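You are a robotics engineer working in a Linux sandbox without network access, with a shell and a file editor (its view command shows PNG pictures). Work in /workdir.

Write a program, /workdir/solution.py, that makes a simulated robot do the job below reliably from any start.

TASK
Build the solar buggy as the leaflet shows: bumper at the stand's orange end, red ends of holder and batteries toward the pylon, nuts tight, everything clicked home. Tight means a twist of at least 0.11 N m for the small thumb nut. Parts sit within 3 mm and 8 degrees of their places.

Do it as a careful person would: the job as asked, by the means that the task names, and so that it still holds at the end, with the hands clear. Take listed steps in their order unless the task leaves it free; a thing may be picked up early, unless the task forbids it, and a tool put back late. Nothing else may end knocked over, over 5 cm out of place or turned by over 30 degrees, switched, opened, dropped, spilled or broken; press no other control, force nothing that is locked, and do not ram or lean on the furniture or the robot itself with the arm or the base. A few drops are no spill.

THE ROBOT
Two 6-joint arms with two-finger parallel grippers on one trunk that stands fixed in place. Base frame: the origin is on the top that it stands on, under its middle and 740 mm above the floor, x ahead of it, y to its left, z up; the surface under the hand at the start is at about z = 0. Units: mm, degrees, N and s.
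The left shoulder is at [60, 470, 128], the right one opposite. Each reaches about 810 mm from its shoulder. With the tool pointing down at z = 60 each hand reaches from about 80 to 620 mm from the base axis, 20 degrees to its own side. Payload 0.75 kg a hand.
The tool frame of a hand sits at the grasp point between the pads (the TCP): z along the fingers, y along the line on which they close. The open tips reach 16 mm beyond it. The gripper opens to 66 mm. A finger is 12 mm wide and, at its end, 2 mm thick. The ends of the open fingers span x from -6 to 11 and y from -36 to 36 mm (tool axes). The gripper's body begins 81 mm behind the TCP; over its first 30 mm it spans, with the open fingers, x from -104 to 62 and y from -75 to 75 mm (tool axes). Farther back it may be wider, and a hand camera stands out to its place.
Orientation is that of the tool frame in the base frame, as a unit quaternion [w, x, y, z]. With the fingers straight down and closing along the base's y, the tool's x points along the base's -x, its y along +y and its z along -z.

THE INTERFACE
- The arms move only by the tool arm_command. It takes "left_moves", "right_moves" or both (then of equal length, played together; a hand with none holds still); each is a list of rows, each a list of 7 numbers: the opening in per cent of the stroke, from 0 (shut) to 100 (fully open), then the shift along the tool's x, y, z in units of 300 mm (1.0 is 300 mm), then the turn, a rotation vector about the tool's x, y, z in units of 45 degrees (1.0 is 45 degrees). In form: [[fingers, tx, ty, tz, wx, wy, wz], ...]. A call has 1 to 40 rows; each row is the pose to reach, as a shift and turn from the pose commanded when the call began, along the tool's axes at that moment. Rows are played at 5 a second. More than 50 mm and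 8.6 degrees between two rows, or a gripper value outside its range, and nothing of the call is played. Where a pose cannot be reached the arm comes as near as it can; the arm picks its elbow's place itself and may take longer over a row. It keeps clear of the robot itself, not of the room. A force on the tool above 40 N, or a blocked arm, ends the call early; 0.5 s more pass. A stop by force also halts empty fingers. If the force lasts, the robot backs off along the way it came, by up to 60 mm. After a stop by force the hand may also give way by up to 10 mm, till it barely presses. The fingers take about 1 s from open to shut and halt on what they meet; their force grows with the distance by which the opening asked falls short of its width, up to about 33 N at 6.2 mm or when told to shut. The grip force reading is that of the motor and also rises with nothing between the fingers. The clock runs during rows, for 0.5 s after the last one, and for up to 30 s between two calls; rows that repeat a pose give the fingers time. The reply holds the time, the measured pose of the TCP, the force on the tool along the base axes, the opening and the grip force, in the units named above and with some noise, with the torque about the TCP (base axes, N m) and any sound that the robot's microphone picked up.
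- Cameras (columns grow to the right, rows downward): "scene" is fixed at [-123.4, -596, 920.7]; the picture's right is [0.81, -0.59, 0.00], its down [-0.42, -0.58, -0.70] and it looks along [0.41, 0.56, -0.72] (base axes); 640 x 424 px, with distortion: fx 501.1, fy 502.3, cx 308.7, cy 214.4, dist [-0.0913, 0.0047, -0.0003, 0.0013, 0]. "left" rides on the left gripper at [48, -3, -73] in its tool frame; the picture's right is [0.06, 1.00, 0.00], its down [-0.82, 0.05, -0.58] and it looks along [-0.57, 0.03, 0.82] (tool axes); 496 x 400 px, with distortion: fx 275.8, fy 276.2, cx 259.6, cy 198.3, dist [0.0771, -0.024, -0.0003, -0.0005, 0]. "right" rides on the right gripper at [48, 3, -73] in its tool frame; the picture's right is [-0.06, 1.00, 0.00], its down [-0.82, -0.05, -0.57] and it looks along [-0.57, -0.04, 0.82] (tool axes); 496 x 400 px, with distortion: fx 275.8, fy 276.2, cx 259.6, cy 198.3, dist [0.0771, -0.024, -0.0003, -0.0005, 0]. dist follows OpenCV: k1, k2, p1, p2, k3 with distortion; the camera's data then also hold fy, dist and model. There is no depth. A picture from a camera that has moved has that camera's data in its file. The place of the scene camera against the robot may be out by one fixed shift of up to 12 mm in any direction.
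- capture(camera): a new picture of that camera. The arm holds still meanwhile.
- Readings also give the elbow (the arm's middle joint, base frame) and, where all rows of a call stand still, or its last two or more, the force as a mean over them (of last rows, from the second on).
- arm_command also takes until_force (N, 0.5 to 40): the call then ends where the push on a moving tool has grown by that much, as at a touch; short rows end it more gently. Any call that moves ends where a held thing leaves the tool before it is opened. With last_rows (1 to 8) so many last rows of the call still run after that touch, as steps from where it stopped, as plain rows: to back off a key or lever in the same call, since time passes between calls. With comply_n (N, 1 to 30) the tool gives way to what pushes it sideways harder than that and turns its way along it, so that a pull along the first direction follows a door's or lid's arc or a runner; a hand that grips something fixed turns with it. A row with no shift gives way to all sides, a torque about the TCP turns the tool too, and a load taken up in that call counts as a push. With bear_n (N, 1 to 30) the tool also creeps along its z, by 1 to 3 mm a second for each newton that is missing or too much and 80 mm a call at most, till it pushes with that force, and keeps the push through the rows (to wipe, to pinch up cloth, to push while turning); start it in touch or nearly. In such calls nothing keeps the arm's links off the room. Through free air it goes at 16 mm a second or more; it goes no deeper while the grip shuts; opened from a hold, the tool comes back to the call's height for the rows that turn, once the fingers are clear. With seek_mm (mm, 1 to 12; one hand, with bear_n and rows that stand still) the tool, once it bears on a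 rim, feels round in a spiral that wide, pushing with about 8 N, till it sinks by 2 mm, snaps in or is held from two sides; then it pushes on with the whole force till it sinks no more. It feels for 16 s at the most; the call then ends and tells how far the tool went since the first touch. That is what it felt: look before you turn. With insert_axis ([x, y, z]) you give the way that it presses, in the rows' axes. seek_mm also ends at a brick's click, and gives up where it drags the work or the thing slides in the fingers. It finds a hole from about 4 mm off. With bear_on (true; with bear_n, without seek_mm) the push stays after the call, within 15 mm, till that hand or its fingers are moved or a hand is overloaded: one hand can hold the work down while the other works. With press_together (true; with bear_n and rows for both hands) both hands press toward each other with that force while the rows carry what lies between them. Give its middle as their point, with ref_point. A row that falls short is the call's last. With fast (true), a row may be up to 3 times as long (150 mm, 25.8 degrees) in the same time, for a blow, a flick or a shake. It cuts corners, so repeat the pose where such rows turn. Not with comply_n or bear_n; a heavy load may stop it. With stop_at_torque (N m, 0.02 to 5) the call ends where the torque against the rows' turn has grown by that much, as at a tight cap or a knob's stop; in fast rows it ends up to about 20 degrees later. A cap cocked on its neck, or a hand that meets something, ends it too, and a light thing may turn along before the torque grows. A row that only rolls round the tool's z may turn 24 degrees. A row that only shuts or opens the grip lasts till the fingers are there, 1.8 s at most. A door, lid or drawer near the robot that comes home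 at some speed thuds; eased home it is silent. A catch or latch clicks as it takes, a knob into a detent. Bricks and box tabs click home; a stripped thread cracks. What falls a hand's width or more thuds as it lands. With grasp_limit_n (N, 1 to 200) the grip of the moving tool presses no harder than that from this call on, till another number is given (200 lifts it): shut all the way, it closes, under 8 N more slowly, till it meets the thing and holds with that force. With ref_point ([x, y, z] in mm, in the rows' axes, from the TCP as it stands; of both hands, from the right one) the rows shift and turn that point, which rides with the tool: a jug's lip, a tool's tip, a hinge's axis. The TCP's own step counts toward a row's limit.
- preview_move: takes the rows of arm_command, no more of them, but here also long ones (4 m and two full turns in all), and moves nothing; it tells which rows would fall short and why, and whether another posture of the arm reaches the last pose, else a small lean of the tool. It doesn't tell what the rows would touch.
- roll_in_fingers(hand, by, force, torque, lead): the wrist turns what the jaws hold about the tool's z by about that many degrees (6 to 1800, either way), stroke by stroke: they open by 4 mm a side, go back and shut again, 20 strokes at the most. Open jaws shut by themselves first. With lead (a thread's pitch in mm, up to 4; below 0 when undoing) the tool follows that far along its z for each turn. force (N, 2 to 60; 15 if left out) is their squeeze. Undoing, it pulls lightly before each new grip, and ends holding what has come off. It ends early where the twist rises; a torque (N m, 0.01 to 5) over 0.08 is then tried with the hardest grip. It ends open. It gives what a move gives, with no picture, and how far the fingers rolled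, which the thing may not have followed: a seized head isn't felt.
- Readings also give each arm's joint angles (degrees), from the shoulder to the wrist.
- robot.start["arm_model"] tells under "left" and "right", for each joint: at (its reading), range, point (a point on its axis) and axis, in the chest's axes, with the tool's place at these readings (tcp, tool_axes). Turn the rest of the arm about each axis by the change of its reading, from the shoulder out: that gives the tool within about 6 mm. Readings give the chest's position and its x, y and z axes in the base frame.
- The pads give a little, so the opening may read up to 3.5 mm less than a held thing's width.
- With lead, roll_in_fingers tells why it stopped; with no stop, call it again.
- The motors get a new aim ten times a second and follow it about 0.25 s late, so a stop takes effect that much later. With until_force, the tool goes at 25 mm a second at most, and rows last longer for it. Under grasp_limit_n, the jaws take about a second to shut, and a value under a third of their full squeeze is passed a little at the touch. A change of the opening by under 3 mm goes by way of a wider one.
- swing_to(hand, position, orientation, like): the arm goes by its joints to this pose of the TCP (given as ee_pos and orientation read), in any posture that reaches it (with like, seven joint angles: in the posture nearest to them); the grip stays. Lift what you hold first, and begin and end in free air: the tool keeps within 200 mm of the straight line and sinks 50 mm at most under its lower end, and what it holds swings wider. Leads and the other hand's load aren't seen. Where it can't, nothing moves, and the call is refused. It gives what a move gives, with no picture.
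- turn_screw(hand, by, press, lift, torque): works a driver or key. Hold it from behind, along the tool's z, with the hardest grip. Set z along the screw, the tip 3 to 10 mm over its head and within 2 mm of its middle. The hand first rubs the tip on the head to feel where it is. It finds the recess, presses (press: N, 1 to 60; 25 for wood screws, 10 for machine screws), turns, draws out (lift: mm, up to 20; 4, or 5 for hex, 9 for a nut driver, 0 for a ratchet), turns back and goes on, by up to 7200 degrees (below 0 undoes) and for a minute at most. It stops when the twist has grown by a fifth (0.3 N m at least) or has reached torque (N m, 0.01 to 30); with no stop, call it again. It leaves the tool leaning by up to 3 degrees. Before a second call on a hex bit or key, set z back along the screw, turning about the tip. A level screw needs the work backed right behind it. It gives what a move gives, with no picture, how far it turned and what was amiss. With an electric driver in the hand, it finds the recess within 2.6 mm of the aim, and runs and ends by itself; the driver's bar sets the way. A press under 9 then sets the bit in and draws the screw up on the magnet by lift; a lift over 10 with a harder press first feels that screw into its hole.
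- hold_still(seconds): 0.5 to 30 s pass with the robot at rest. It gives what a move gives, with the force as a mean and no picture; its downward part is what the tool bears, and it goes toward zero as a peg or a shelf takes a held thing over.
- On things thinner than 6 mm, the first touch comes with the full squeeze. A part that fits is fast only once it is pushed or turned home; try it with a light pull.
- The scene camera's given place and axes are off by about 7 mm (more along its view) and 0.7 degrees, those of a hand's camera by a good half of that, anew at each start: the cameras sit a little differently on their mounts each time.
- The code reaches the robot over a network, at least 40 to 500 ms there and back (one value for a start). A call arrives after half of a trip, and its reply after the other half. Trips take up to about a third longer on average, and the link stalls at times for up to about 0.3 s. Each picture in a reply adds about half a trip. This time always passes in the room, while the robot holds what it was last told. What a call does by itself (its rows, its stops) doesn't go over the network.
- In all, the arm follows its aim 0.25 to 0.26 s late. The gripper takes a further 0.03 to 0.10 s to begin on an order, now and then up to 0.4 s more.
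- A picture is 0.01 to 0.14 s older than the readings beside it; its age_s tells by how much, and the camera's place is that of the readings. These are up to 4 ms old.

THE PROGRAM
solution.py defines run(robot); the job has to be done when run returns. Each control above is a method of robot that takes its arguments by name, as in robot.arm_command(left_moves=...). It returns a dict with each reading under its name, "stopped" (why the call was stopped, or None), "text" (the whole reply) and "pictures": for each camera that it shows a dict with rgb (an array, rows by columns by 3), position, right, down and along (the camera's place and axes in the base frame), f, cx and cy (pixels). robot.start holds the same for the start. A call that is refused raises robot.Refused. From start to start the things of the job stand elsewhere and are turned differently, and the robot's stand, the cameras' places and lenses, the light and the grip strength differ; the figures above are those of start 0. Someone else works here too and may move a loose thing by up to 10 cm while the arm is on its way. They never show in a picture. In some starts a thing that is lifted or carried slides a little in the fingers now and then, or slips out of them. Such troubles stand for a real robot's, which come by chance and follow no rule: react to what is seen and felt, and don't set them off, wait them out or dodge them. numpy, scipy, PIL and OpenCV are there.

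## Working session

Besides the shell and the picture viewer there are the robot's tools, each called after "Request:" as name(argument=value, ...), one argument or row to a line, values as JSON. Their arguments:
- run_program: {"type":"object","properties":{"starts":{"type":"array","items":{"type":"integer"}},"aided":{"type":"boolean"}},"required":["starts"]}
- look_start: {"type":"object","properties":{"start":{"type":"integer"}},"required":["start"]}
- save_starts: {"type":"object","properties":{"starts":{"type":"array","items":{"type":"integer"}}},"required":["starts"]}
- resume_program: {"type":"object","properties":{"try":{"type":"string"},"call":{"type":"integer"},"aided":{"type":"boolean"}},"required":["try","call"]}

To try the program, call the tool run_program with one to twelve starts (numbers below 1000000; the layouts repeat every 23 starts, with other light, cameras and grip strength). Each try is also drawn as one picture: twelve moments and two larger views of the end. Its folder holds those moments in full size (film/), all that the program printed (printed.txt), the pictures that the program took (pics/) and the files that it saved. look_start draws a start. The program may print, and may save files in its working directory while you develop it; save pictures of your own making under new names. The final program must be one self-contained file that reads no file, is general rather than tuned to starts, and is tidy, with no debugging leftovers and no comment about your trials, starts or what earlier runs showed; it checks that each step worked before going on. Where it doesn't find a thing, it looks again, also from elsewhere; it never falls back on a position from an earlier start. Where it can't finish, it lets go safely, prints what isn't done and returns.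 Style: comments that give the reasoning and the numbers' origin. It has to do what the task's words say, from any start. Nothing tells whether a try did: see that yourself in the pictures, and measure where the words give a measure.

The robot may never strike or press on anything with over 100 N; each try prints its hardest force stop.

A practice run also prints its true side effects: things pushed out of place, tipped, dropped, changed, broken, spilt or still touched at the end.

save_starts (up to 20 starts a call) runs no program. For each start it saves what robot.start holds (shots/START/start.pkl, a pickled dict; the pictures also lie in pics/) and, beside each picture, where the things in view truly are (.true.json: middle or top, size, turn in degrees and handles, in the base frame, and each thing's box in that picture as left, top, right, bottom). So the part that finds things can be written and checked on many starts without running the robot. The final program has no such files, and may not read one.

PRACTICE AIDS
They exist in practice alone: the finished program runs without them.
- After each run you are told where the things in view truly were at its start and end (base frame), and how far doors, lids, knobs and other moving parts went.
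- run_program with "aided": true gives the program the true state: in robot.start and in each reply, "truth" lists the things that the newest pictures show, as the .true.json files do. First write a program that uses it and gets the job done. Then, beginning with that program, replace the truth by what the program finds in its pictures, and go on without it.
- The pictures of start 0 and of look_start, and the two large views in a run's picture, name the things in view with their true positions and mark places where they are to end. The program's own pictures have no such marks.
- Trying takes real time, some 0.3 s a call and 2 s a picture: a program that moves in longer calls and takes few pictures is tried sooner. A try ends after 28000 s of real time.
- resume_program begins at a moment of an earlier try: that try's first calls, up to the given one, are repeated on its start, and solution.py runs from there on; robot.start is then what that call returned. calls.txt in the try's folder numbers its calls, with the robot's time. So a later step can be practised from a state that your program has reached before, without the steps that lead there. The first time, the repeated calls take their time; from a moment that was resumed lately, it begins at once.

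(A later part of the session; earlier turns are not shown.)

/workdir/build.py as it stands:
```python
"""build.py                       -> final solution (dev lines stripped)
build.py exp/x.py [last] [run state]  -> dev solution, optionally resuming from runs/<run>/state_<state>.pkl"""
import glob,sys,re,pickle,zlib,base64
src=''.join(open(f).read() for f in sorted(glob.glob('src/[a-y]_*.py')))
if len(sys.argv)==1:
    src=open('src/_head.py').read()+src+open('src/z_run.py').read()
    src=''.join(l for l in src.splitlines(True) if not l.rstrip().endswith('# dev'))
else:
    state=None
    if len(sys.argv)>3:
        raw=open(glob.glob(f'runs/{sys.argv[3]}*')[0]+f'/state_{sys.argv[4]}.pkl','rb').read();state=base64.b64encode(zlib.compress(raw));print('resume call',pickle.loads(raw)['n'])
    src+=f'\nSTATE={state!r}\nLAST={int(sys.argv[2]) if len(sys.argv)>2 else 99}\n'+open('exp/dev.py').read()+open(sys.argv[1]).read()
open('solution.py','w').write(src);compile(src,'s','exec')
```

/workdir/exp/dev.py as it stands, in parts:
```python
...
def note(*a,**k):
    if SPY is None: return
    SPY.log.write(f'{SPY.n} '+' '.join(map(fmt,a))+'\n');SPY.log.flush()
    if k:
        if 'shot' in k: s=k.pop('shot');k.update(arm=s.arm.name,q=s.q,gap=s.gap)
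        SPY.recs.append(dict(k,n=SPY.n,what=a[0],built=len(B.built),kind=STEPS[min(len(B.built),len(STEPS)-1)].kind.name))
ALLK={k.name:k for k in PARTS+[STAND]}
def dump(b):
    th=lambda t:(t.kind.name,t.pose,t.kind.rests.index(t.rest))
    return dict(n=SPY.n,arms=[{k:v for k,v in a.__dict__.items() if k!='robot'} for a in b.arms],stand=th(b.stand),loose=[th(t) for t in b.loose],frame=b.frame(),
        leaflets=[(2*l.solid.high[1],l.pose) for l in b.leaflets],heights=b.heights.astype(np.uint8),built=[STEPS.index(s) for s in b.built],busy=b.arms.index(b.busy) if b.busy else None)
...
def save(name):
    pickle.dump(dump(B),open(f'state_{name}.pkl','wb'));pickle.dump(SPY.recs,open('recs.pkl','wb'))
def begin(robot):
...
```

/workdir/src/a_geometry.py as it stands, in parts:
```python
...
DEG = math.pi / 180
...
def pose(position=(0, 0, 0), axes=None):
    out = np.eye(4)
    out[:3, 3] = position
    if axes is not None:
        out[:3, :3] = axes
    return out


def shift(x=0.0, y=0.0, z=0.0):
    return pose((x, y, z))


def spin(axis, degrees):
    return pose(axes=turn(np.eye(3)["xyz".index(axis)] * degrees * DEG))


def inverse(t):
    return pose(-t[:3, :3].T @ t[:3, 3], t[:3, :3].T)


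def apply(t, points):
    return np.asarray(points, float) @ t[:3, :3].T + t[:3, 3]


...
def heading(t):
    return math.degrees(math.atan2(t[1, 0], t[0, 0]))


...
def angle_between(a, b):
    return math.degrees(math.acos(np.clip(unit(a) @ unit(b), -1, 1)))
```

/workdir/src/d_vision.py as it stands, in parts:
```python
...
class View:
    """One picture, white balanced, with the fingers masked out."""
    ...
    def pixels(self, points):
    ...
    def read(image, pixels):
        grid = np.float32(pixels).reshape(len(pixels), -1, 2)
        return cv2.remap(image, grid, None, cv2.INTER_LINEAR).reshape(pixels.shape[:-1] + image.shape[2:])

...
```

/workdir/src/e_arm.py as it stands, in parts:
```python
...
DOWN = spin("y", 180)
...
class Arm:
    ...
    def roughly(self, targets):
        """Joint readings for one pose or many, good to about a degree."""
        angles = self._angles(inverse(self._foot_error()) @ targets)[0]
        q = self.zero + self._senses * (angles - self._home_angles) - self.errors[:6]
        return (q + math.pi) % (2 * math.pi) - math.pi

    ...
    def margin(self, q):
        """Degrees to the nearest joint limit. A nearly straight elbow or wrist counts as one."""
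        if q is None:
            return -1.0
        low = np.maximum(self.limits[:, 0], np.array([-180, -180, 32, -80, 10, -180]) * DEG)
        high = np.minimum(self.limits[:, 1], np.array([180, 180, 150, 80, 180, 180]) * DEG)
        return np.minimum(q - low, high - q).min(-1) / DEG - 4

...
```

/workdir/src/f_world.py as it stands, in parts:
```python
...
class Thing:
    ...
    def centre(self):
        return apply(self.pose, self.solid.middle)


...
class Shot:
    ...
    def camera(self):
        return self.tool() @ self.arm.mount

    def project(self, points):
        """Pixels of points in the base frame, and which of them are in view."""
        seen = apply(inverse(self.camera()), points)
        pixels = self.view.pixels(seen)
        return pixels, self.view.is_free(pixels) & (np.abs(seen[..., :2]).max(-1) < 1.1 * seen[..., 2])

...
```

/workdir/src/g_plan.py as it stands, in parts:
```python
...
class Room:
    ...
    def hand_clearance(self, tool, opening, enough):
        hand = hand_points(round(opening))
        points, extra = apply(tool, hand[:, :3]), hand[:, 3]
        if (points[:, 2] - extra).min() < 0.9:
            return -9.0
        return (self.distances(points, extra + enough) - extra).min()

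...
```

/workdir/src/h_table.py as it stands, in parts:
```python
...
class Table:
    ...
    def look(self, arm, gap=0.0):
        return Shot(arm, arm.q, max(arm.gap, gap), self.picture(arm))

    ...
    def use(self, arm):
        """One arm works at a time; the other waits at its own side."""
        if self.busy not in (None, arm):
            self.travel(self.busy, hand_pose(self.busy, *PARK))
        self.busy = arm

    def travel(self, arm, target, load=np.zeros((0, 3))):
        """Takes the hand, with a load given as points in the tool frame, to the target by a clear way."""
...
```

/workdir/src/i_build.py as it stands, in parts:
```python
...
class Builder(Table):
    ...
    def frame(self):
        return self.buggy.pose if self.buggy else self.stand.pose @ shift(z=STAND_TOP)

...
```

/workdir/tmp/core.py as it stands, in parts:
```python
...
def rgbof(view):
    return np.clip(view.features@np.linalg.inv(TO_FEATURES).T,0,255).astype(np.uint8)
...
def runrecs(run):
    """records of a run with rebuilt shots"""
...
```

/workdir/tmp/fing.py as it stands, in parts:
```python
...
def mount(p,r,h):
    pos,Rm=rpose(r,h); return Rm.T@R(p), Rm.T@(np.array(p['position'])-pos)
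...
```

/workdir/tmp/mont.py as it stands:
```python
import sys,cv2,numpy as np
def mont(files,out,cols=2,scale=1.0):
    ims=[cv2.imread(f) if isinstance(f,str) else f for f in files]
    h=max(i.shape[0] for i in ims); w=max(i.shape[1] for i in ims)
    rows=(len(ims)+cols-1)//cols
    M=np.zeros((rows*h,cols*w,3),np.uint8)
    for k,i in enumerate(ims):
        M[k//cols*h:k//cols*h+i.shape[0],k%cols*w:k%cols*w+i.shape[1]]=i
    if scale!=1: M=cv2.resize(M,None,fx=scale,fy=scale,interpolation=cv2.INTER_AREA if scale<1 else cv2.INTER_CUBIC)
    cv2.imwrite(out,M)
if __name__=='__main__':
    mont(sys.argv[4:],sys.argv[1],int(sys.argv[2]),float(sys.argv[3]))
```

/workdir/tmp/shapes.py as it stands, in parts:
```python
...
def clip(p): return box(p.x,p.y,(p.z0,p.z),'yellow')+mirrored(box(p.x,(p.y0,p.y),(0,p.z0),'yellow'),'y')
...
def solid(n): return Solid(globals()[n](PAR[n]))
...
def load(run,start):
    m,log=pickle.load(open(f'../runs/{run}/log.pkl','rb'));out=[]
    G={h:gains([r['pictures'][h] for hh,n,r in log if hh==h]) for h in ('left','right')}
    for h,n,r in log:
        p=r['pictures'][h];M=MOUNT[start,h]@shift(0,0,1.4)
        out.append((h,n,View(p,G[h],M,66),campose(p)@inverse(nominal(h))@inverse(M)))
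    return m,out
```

```bash
cd /workdir && cat > exp/orbit.py <<'EOF'
def orbit(b,name,point,thing,d=115,most=9,tilts=(0,22,42)):
    room=b.room();opts=[]
    for arm in b.arms:
        for az in range(0,360,30):
            for tilt in tilts:
                R=spin('z',az)@DOWN@spin('y',-tilt)
                ray=R[:3,:3]@np.array([-math.sin(20*DEG),0,math.cos(20*DEG)])
                T=pose(point-d*ray-R[:3,:3]@arm.mount[:3,3],R[:3,:3])
                if arm.margin(arm.roughly(T))>4 and room.hand_clearance(T,66,12)>8: opts.append((arm,T,ray,az,tilt))
    arm=max(b.arms,key=lambda a:sum(o[0] is a for o in opts));opts=[o for o in opts if o[0] is arm]
    if not opts: return note('no views',name)
    ch=[max(opts,key=lambda o:o[4])]
    while len(ch)<min(most,len(opts)): ch.append(max(opts,key=lambda o:min(angle_between(o[2],c[2]) for c in ch)))
    b.use(arm);arm.opening=66
    for o in sorted(ch,key=lambda o:arm.roughly(o[1])[5]):
        try: b.travel(arm,o[1])
        except Trouble as e: note('skip',e);continue
        note('orbit',name,o[3],o[4],shot=b.look(arm),thing=thing.pose,name=name)
def run(robot):
    try:
        b=begin(robot);save('x')
        for x in (80,0,-75): orbit(b,'buggy',apply(b.frame(),[x,0,10]),b.buggy,135,7)
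        for n in 'propeller motor clip pylon holder switch nut panel axle battery spacer'.split():
            t=[t for t in b.loose if t.kind.name==n][0]
            orbit(b,n,t.centre(),t,{'pylon':130,'axle':135,'panel':130}.get(n,112),{'propeller':10,'battery':4,'spacer':3,'nut':4,'panel':5}.get(n,7))
    except Exception:
        note(traceback.format_exc()[-900:])
    save('y')
EOF
python3 build.py exp/orbit.py 0 014 1; cat tmp/dry.py
```

```text
resume call 70
# dry run of the dev solution on the kinematic stand-in, with fits that always agree
import sys,os,pickle
k=int(sys.argv[1]) if len(sys.argv)>1 else 0
from x6 import *
import fake
f=fake.Fake(k);os.chdir('/tmp');G={};exec(open('/workdir/solution.py').read(),G)
def survey(self):
    E,TW,TH,L,H=CH[k];T=[G['Thing'](G['ALLK'][n],p) for n,p in TH];self.stand=T[0];self.loose=T[1:];self.leaflets=[G['Thing'](G['leaflet'](w),p) for w,p in L];self.heights=H;self.layers=G['Room'].layered(H)
    for a in self.arms:a.glide(a.solve(G['hand_pose'](a,*G['PARK'])))
G['Table'].survey=survey;G['STATE']=None
G['fit']=lambda view,solid,guess,*a,**k:G['Fit'](guess,np.eye(6),.8,100)
G['Shot'].colour_match=lambda *a:1.
og=G['Arm'].grip;opick=G['Builder'].pick;W=[0]
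def pick(self,thing,start): W[0]=start.grasp.width;return opick(self,thing,start)
G['Builder'].pick=pick
oc=f.arm_command
def ac(**k):
    r=oc(**k)
    for n in ('left','right'):
        if r[n+'_finger_gap']<.1:r[n+'_finger_gap']=W[0]-1
    return r
f.arm_command=ac
G['run'](f);print(os.popen('grep -c . /tmp/log.txt; grep -A12 Traceback /tmp/log.txt; tail -n 12 /tmp/log.txt').read(),f.calls,round(f.t))
```

```bash
cd /workdir/tmp && timeout 400 python3 dry.py 0 | cut -c1-200; grep -c orbit /tmp/log.txt; grep -E "skip|no views" /tmp/log.txt
```

```text
6
4 Traceback (most recent call last):
  File "<string>", line 1873, in run
  File "<string>", line 1869, in orbit
AttributeError: 'NoneType' object has no attribute 'pose'

2 chart [('chassis', 129, -7), ('axle', 457, -72), ('axle', 236, 334), ('panel', 474, -178), ('propeller', 478, -418), ('keeper', 239, 147), ('keeper', 466, 408), ('holder', 486, 140), ('battery', 351
2 travel 1 0.00
4 Traceback (most recent call last):
  File "<string>", line 1873, in run
  File "<string>", line 1869, in orbit
AttributeError: 'NoneType' object has no attribute 'pose'

 3 13
1
```

```bash
cd /workdir && sed -i 's/b.buggy,135/b.buggy or b.stand,135/' exp/orbit.py && python3 build.py exp/orbit.py 0 014 1 && cd tmp && timeout 400 python3 dry.py 0 | cut -c1-200 | tail -4; grep orbit /tmp/log.txt | cut -d' ' -f3 | uniq -c | tr '\n' ' '; grep -E "skip|no views" /tmp/log.txt
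```

```text
resume call 70
292 orbit spacer 120 42
292 travel 3 0.00
296 orbit spacer 330 42
 209 548
     21 buggy      10 propeller       7 motor       7 clip       7 pylon       6 holder       6 switch       4 nut       5 panel       7 axle       4 battery       3 spacer 
```

Request:
resume_program(
  try="014_start0",
  call=70,
)

```text
start 0: the program ran to its end; ended at 893 s after 333 calls; force stops 0; side effects: none; picture: runs/015_start0/film.png
truly, at the start (base frame, mm): buggy chassis middle [131.0, -4.0, 28.0], turned -107.0 degrees; wheel axle middle [457.0, -68.0, 22.0], turned 79.0 degrees; wheel axle middle [236.0, 334.0, 22.0], turned 5.0 degrees; panel spacer middle [381.0, -124.0, 18.0], turned -143.0 degrees; panel spacer middle [363.0, -348.0, 18.0], turned 139.0 degrees; roof panel middle [475.0, -174.0, 14.0], turned -101.0 degrees; buggy motor middle [310.0, -315.0, 8.0], turned -155.0 degrees; axle keeper middle [239.0, 150.0, 5.0], turned -107.0 degrees; axle keeper middle [463.0, 408.0, 5.0], turned -172.0 degrees; bumper middle [392.0, 253.0, 7.0], turned -142.0 degrees; twin cell holder middle [485.0, 143.0, 9.0], turned 113.0 degrees; solar battery middle [470.0, 45.0, 7.0], turned -18.0 degrees; solar battery middle [351.0, 157.0, 7.0], turned -68.0 degrees; switch block middle [529.0, -280.0, 9.0], turned -120.0 degrees; small thumb nut middle [261.0, -95.0, 7.0], turned -117.0 degrees; small thumb nut middle [371.0, -201.0, 7.0], turned -34.0 degrees
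truly, at the end (base frame, mm): buggy chassis middle [335.0, -10.0, 48.0], turned -90.0 degrees; wheel axle middle [457.0, -68.0, 22.0], turned 79.0 degrees; wheel axle middle [236.0, 334.0, 22.0], turned 5.0 degrees; panel spacer middle [381.0, -124.0, 18.0], turned -143.0 degrees; panel spacer middle [363.0, -348.0, 18.0], turned 139.0 degrees; roof panel middle [475.0, -174.0, 14.0], turned -101.0 degrees; buggy motor middle [310.0, -315.0, 8.0], turned -155.0 degrees; axle keeper middle [239.0, 150.0, 5.0], turned -107.0 degrees; axle keeper middle [463.0, 408.0, 5.0], turned -172.0 degrees; bumper middle [392.0, 253.0, 7.0], turned -142.0 degrees; twin cell holder middle [485.0, 143.0, 9.0], turned 113.0 degrees; solar battery middle [351.0, 157.0, 7.0], turned -68.0 degrees; switch block middle [529.0, -280.0, 9.0], turned -120.0 degrees; small thumb nut middle [261.0, -95.0, 7.0], turned -117.0 degrees; small thumb nut middle [371.0, -201.0, 7.0], turned -34.0 degrees; motor pylon middle [316.0, -227.0, 34.0], turned -57.0 degrees
```

```bash
cd /workdir/tmp && grep -E "Trace|skip|no views|!" ../runs/015_start0/log.txt | cut -c1-200; cat > y2.py <<'EOF'
from core import *
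b,R=runrecs('015')
def crop(s,T,solid,size=380,pad=12):
    px=s.view.pixels(apply(inverse(s.camera())@T,solid.corners));lo=np.maximum(px.min(0)-pad,0).astype(int);hi=np.minimum(px.max(0)+pad,[496,400]).astype(int)
    im=rgbof(s.view)[lo[1]:hi[1],lo[0]:hi[0],::-1];f=size/max(im.shape);return cv2.resize(np.ascontiguousarray(im),None,fx=f,fy=f,interpolation=cv2.INTER_CUBIC)
if __name__=='__main__':
    ims=[crop(r['shot'],r['thing'],ALLK[r['name']].solid) for r in R if r.get('name') in sys.argv[1:]]
    mont(ims,'m.png',5)
EOF
python3 y2.py propeller
```

```text
(no output)
```

View /workdir/tmp/m.png

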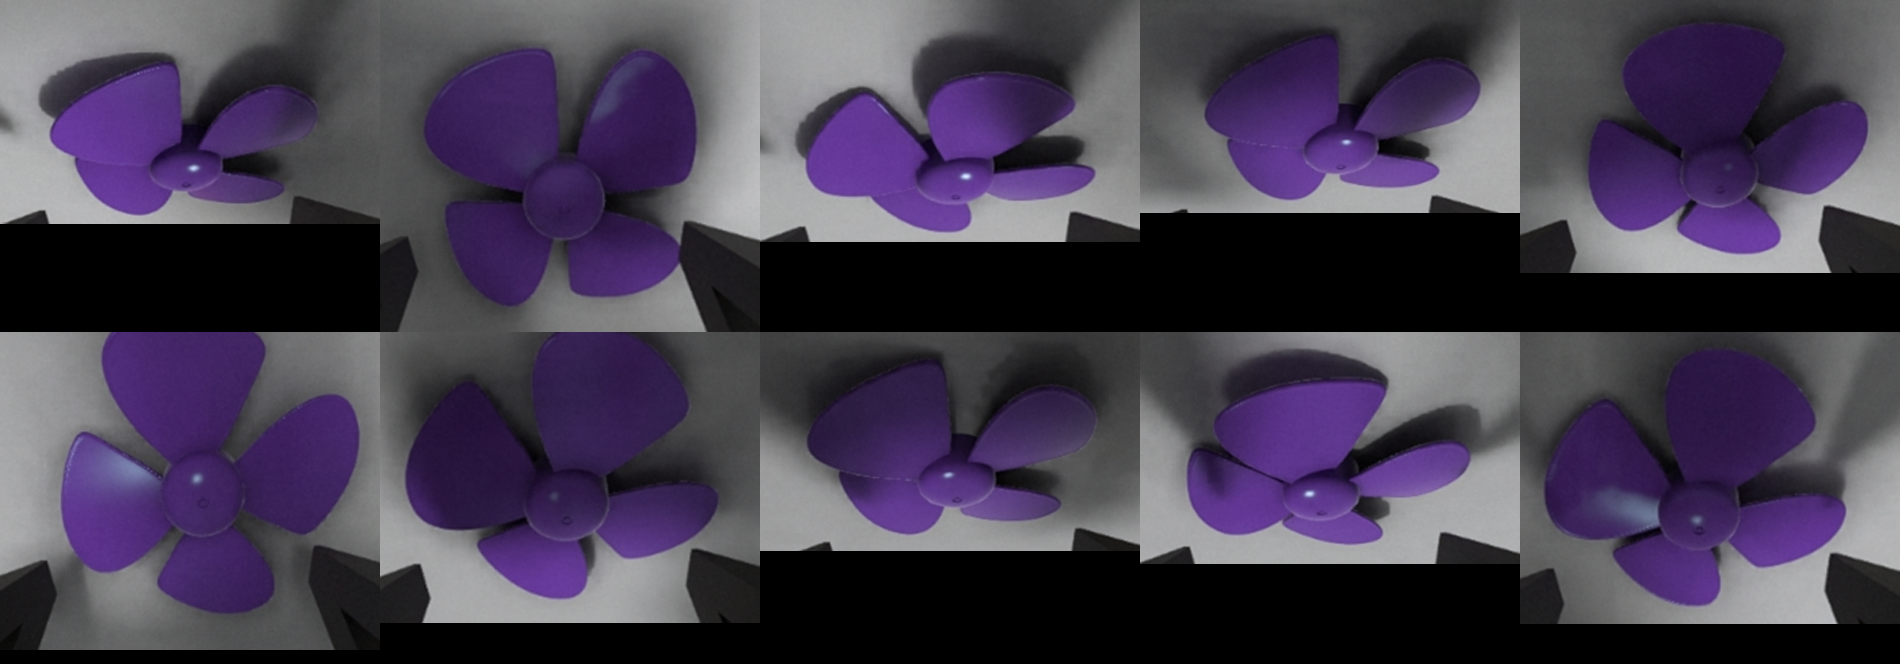

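```bash
cd /workdir/tmp && cat > y3.py <<'EOF'
from core import *
from scipy.optimize import minimize
b,R=runrecs('015')
P=[r for r in R if r.get('name')=='propeller'];T0=P[0]['thing']
SD=[]
for r in P:
    s=r['shot'];f=cv2.GaussianBlur(s.view.features,(0,0),0.6);v=(0.5*f[...,1]-0.87*f[...,2])/(f[...,0]+12)
    m=(v>0.22).astype(np.uint8);m=cv2.morphologyEx(m,cv2.MORPH_CLOSE,np.ones((3,3)))
    n,l,st,c=cv2.connectedComponentsWithStats(m);m=(l==1+st[1:,4].argmax()).astype(np.uint8)
    inv=1-m;n,l,st,c=cv2.connectedComponentsWithStats(inv);m|=(st[l,4]<150).astype(np.uint8)
    m|=(1-s.view.free)
    SD.append((s,cv2.distanceTransform(1-m,cv2.DIST_L2,5)-cv2.distanceTransform(m,cv2.DIST_L2,5)))
def hull(T,pts,rots=(0,90,180,270),q=1):
    o=[]
    for s,d in SD:
        for a in rots:
            px,iv=s.project(apply(T@spin('z',a),pts));o.append(np.where(iv,View.read(d,px.reshape(-1,100,2)).ravel(),-9))
    return np.sort(np.array(o),0)[-q]
g=np.stack(np.meshgrid(np.linspace(0,50,50),np.linspace(0,50,50),np.linspace(0,30,30)),-1).reshape(-1,3)
keep=g[np.argsort(hull(T0,g))[:12000]]
f=lambda x:-(1/(1+np.exp(np.clip(hull(T0@shift(*x),keep),-20,20)))).sum()
x=minimize(f,[0.3,0.3],method='Nelder-Mead',options=dict(xatol=.05,fatol=.5,initial_simplex=[[0,0],[2,0],[0,2]])).x;T=T0@shift(*x);print(x,T[:3,3],heading(T))
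pickle.dump(T,open('propT.pkl','wb'))
a=np.arange(-50,50,.5);zs=np.arange(0,30,.5)
V=np.array([hull(T,np.stack([*np.meshgrid(a,a,indexing='ij'),np.full((200,200),z)],-1).reshape(-1,3),q=2).reshape(200,200) for z in zs])<0.3
np.save('prop.npy',V)
top=(V*zs[:,None,None]).max(0);bot=np.where(V,zs[:,None,None],99).min(0)
ims=[cv2.applyColorMap(np.uint8(np.clip(t*8.5,0,255)),cv2.COLORMAP_JET) for t in (top,bot)]+[np.uint8(V[int(z*2)]*255)[...,None].repeat(3,2) for z in (1,4,7,10,13,16,19,22)]
mont(ims,'m.png',5,1.6)
r=np.hypot(*np.meshgrid(a,a));print([(z,round(float(np.where(~V[int(z*2)],r,99).min()),1)) for z in range(0,30)])
EOF
python3 y3.py
```

```text
[ 2.38 -2.9 ] [ 474.95 -415.27    0.  ] -173.21769504861163
[(0, 10.0), (1, 10.1), (2, 10.3), (3, 10.3), (4, 10.6), (5, 10.6), (6, 10.6), (7, 11.0), (8, 11.0), (9, 10.3), (10, 9.6), (11, 8.1), (12, 6.1), (13, 4.0), (14, 2.2), (15, 0.0), (16, 0.0), (17, 0.0), (18, 0.0), (19, 0.0), (20, 0.0), (21, 0.0), (22, 0.0), (23, 0.0), (24, 0.0), (25, 0.0), (26, 0.0), (27, 0.0), (28, 0.0), (29, 0.0)]
```

View /workdir/tmp/m.png

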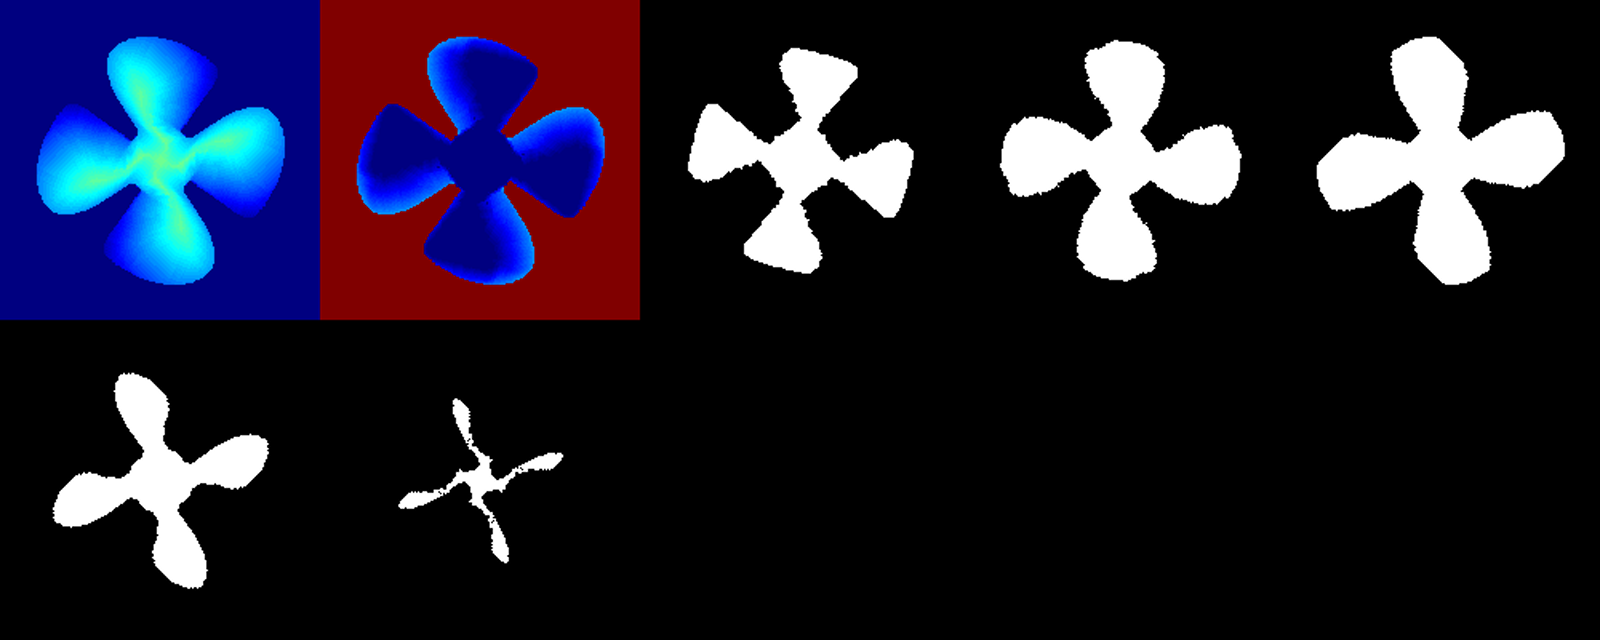

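```bash
cd /workdir/tmp && python3 - <<'EOF'
from core import *
CH=pickle.load(open('chart.pkl','rb'))
for k in range(20):
    E,TW,TH,L,H=CH[k];d={n:p for n,p in TH}
    print(k,[(n,*d[n][:2,3].round().astype(int).tolist(),round(heading(d[n]))) for n in ('stand','propeller','motor','clip','pylon')])
EOF
python3 y2.py motor clip holder switch nut
```

```text
0 [('stand', 334, -13, -90), ('propeller', 478, -418, 97), ('motor', 309, -320, -65), ('clip', 266, -23, 5), ('pylon', 315, -230, 123)]
1 [('stand', 337, -9, -90), ('propeller', 399, -341, -159), ('motor', 275, -279, -101), ('clip', 326, -248, 51), ('pylon', 424, -151, 76)]
2 [('stand', 288, -10, -90), ('propeller', 464, -386, -140), ('motor', 379, -186, -92), ('clip', 274, -236, 125), ('pylon', 335, -72, 96)]
3 [('stand', 338, -65, -90), ('propeller', 437, -359, 82), ('motor', 361, -362, -99), ('clip', 533, -324, 138), ('pylon', 412, -182, 140)]
4 [('stand', 343, -59, -90), ('propeller', 380, -470, 97), ('motor', 312, -349, -55), ('clip', 238, -336, -172), ('pylon', 399, -134, 56)]
5 [('stand', 336, 38, -90), ('propeller', 503, -265, 119), ('motor', 391, -263, -93), ('clip', 403, 43, 110), ('pylon', 283, -174, 61)]
6 [('stand', 284, -107, -90), ('propeller', 255, -457, 39), ('motor', 270, -340, -116), ('clip', 192, -149, -2), ('pylon', 361, -309, 101)]
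7 [('stand', 334, 43, -90), ('propeller', 145, -201, -162), ('motor', 288, -89, -59), ('clip', 438, -298, 21), ('pylon', 368, -135, 37)]
8 [('stand', 291, -112, -90), ('propeller', 531, -410, 94), ('motor', 370, -298, -118), ('clip', 398, -493, 21), ('pylon', 271, -353, -10)]
9 [('stand', 337, -11, -90), ('propeller', 297, -438, 140), ('motor', 411, -294, -95), ('clip', 338, -292, 92), ('pylon', 351, -244, 97)]
10 [('stand', 286, 44, -89), ('propeller', 154, -333, 77), ('motor', 375, -223, -119), ('clip', 458, -258, -13), ('pylon', 351, -149, 7)]
11 [('stand', 339, -12, -90), ('propeller', 541, -380, 138), ('motor', 393, -313, -84), ('clip', 400, -22, 132), ('pylon', 393, -123, 43)]
12 [('stand', 336, -9, -90), ('propeller', 530, -314, 106), ('motor', 369, -321, -84), ('clip', 482, -385, 87), ('pylon', 401, -176, 13)]
13 [('stand', 284, -62, -90), ('propeller', 215, -413, 122), ('motor', 291, -293, -129), ('clip', 286, -238, 63), ('pylon', 230, -233, 29)]
14 [('stand', 285, 38, -91), ('propeller', 361, -332, 99), ('motor', 237, -145, -89), ('clip', 339, -8, -1), ('pylon', 357, -114, 95)]
15 [('stand', 336, -58, -89), ('propeller', 606, -365, 160), ('motor', 402, -327, -86), ('clip', 320, -356, 38), ('pylon', 397, -258, 129)]
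16 [('stand', 294, -61, -90), ('propeller', 422, -364, 56), ('motor', 234, -203, -50), ('clip', 163, -172, 163), ('pylon', 340, -260, 147)]
17 [('stand', 332, -63, -90), ('propeller', 269, -322, 53), ('motor', 447, -354, -117), ('clip', 588, -368, 152), ('pylon', 378, -172, 81)]
18 [('stand', 340, -65, -91), ('propeller', 463, -455, 89), ('motor', 405, -326, -74), ('clip', 207, -80, 40), ('pylon', 298, -274, 125)]
19 [('stand', 346, 40, -90), ('propeller', 470, -348, 109), ('motor', 453, -241, -116), ('clip', 347, -123, 87), ('pylon', 421, -141, 81)]
```

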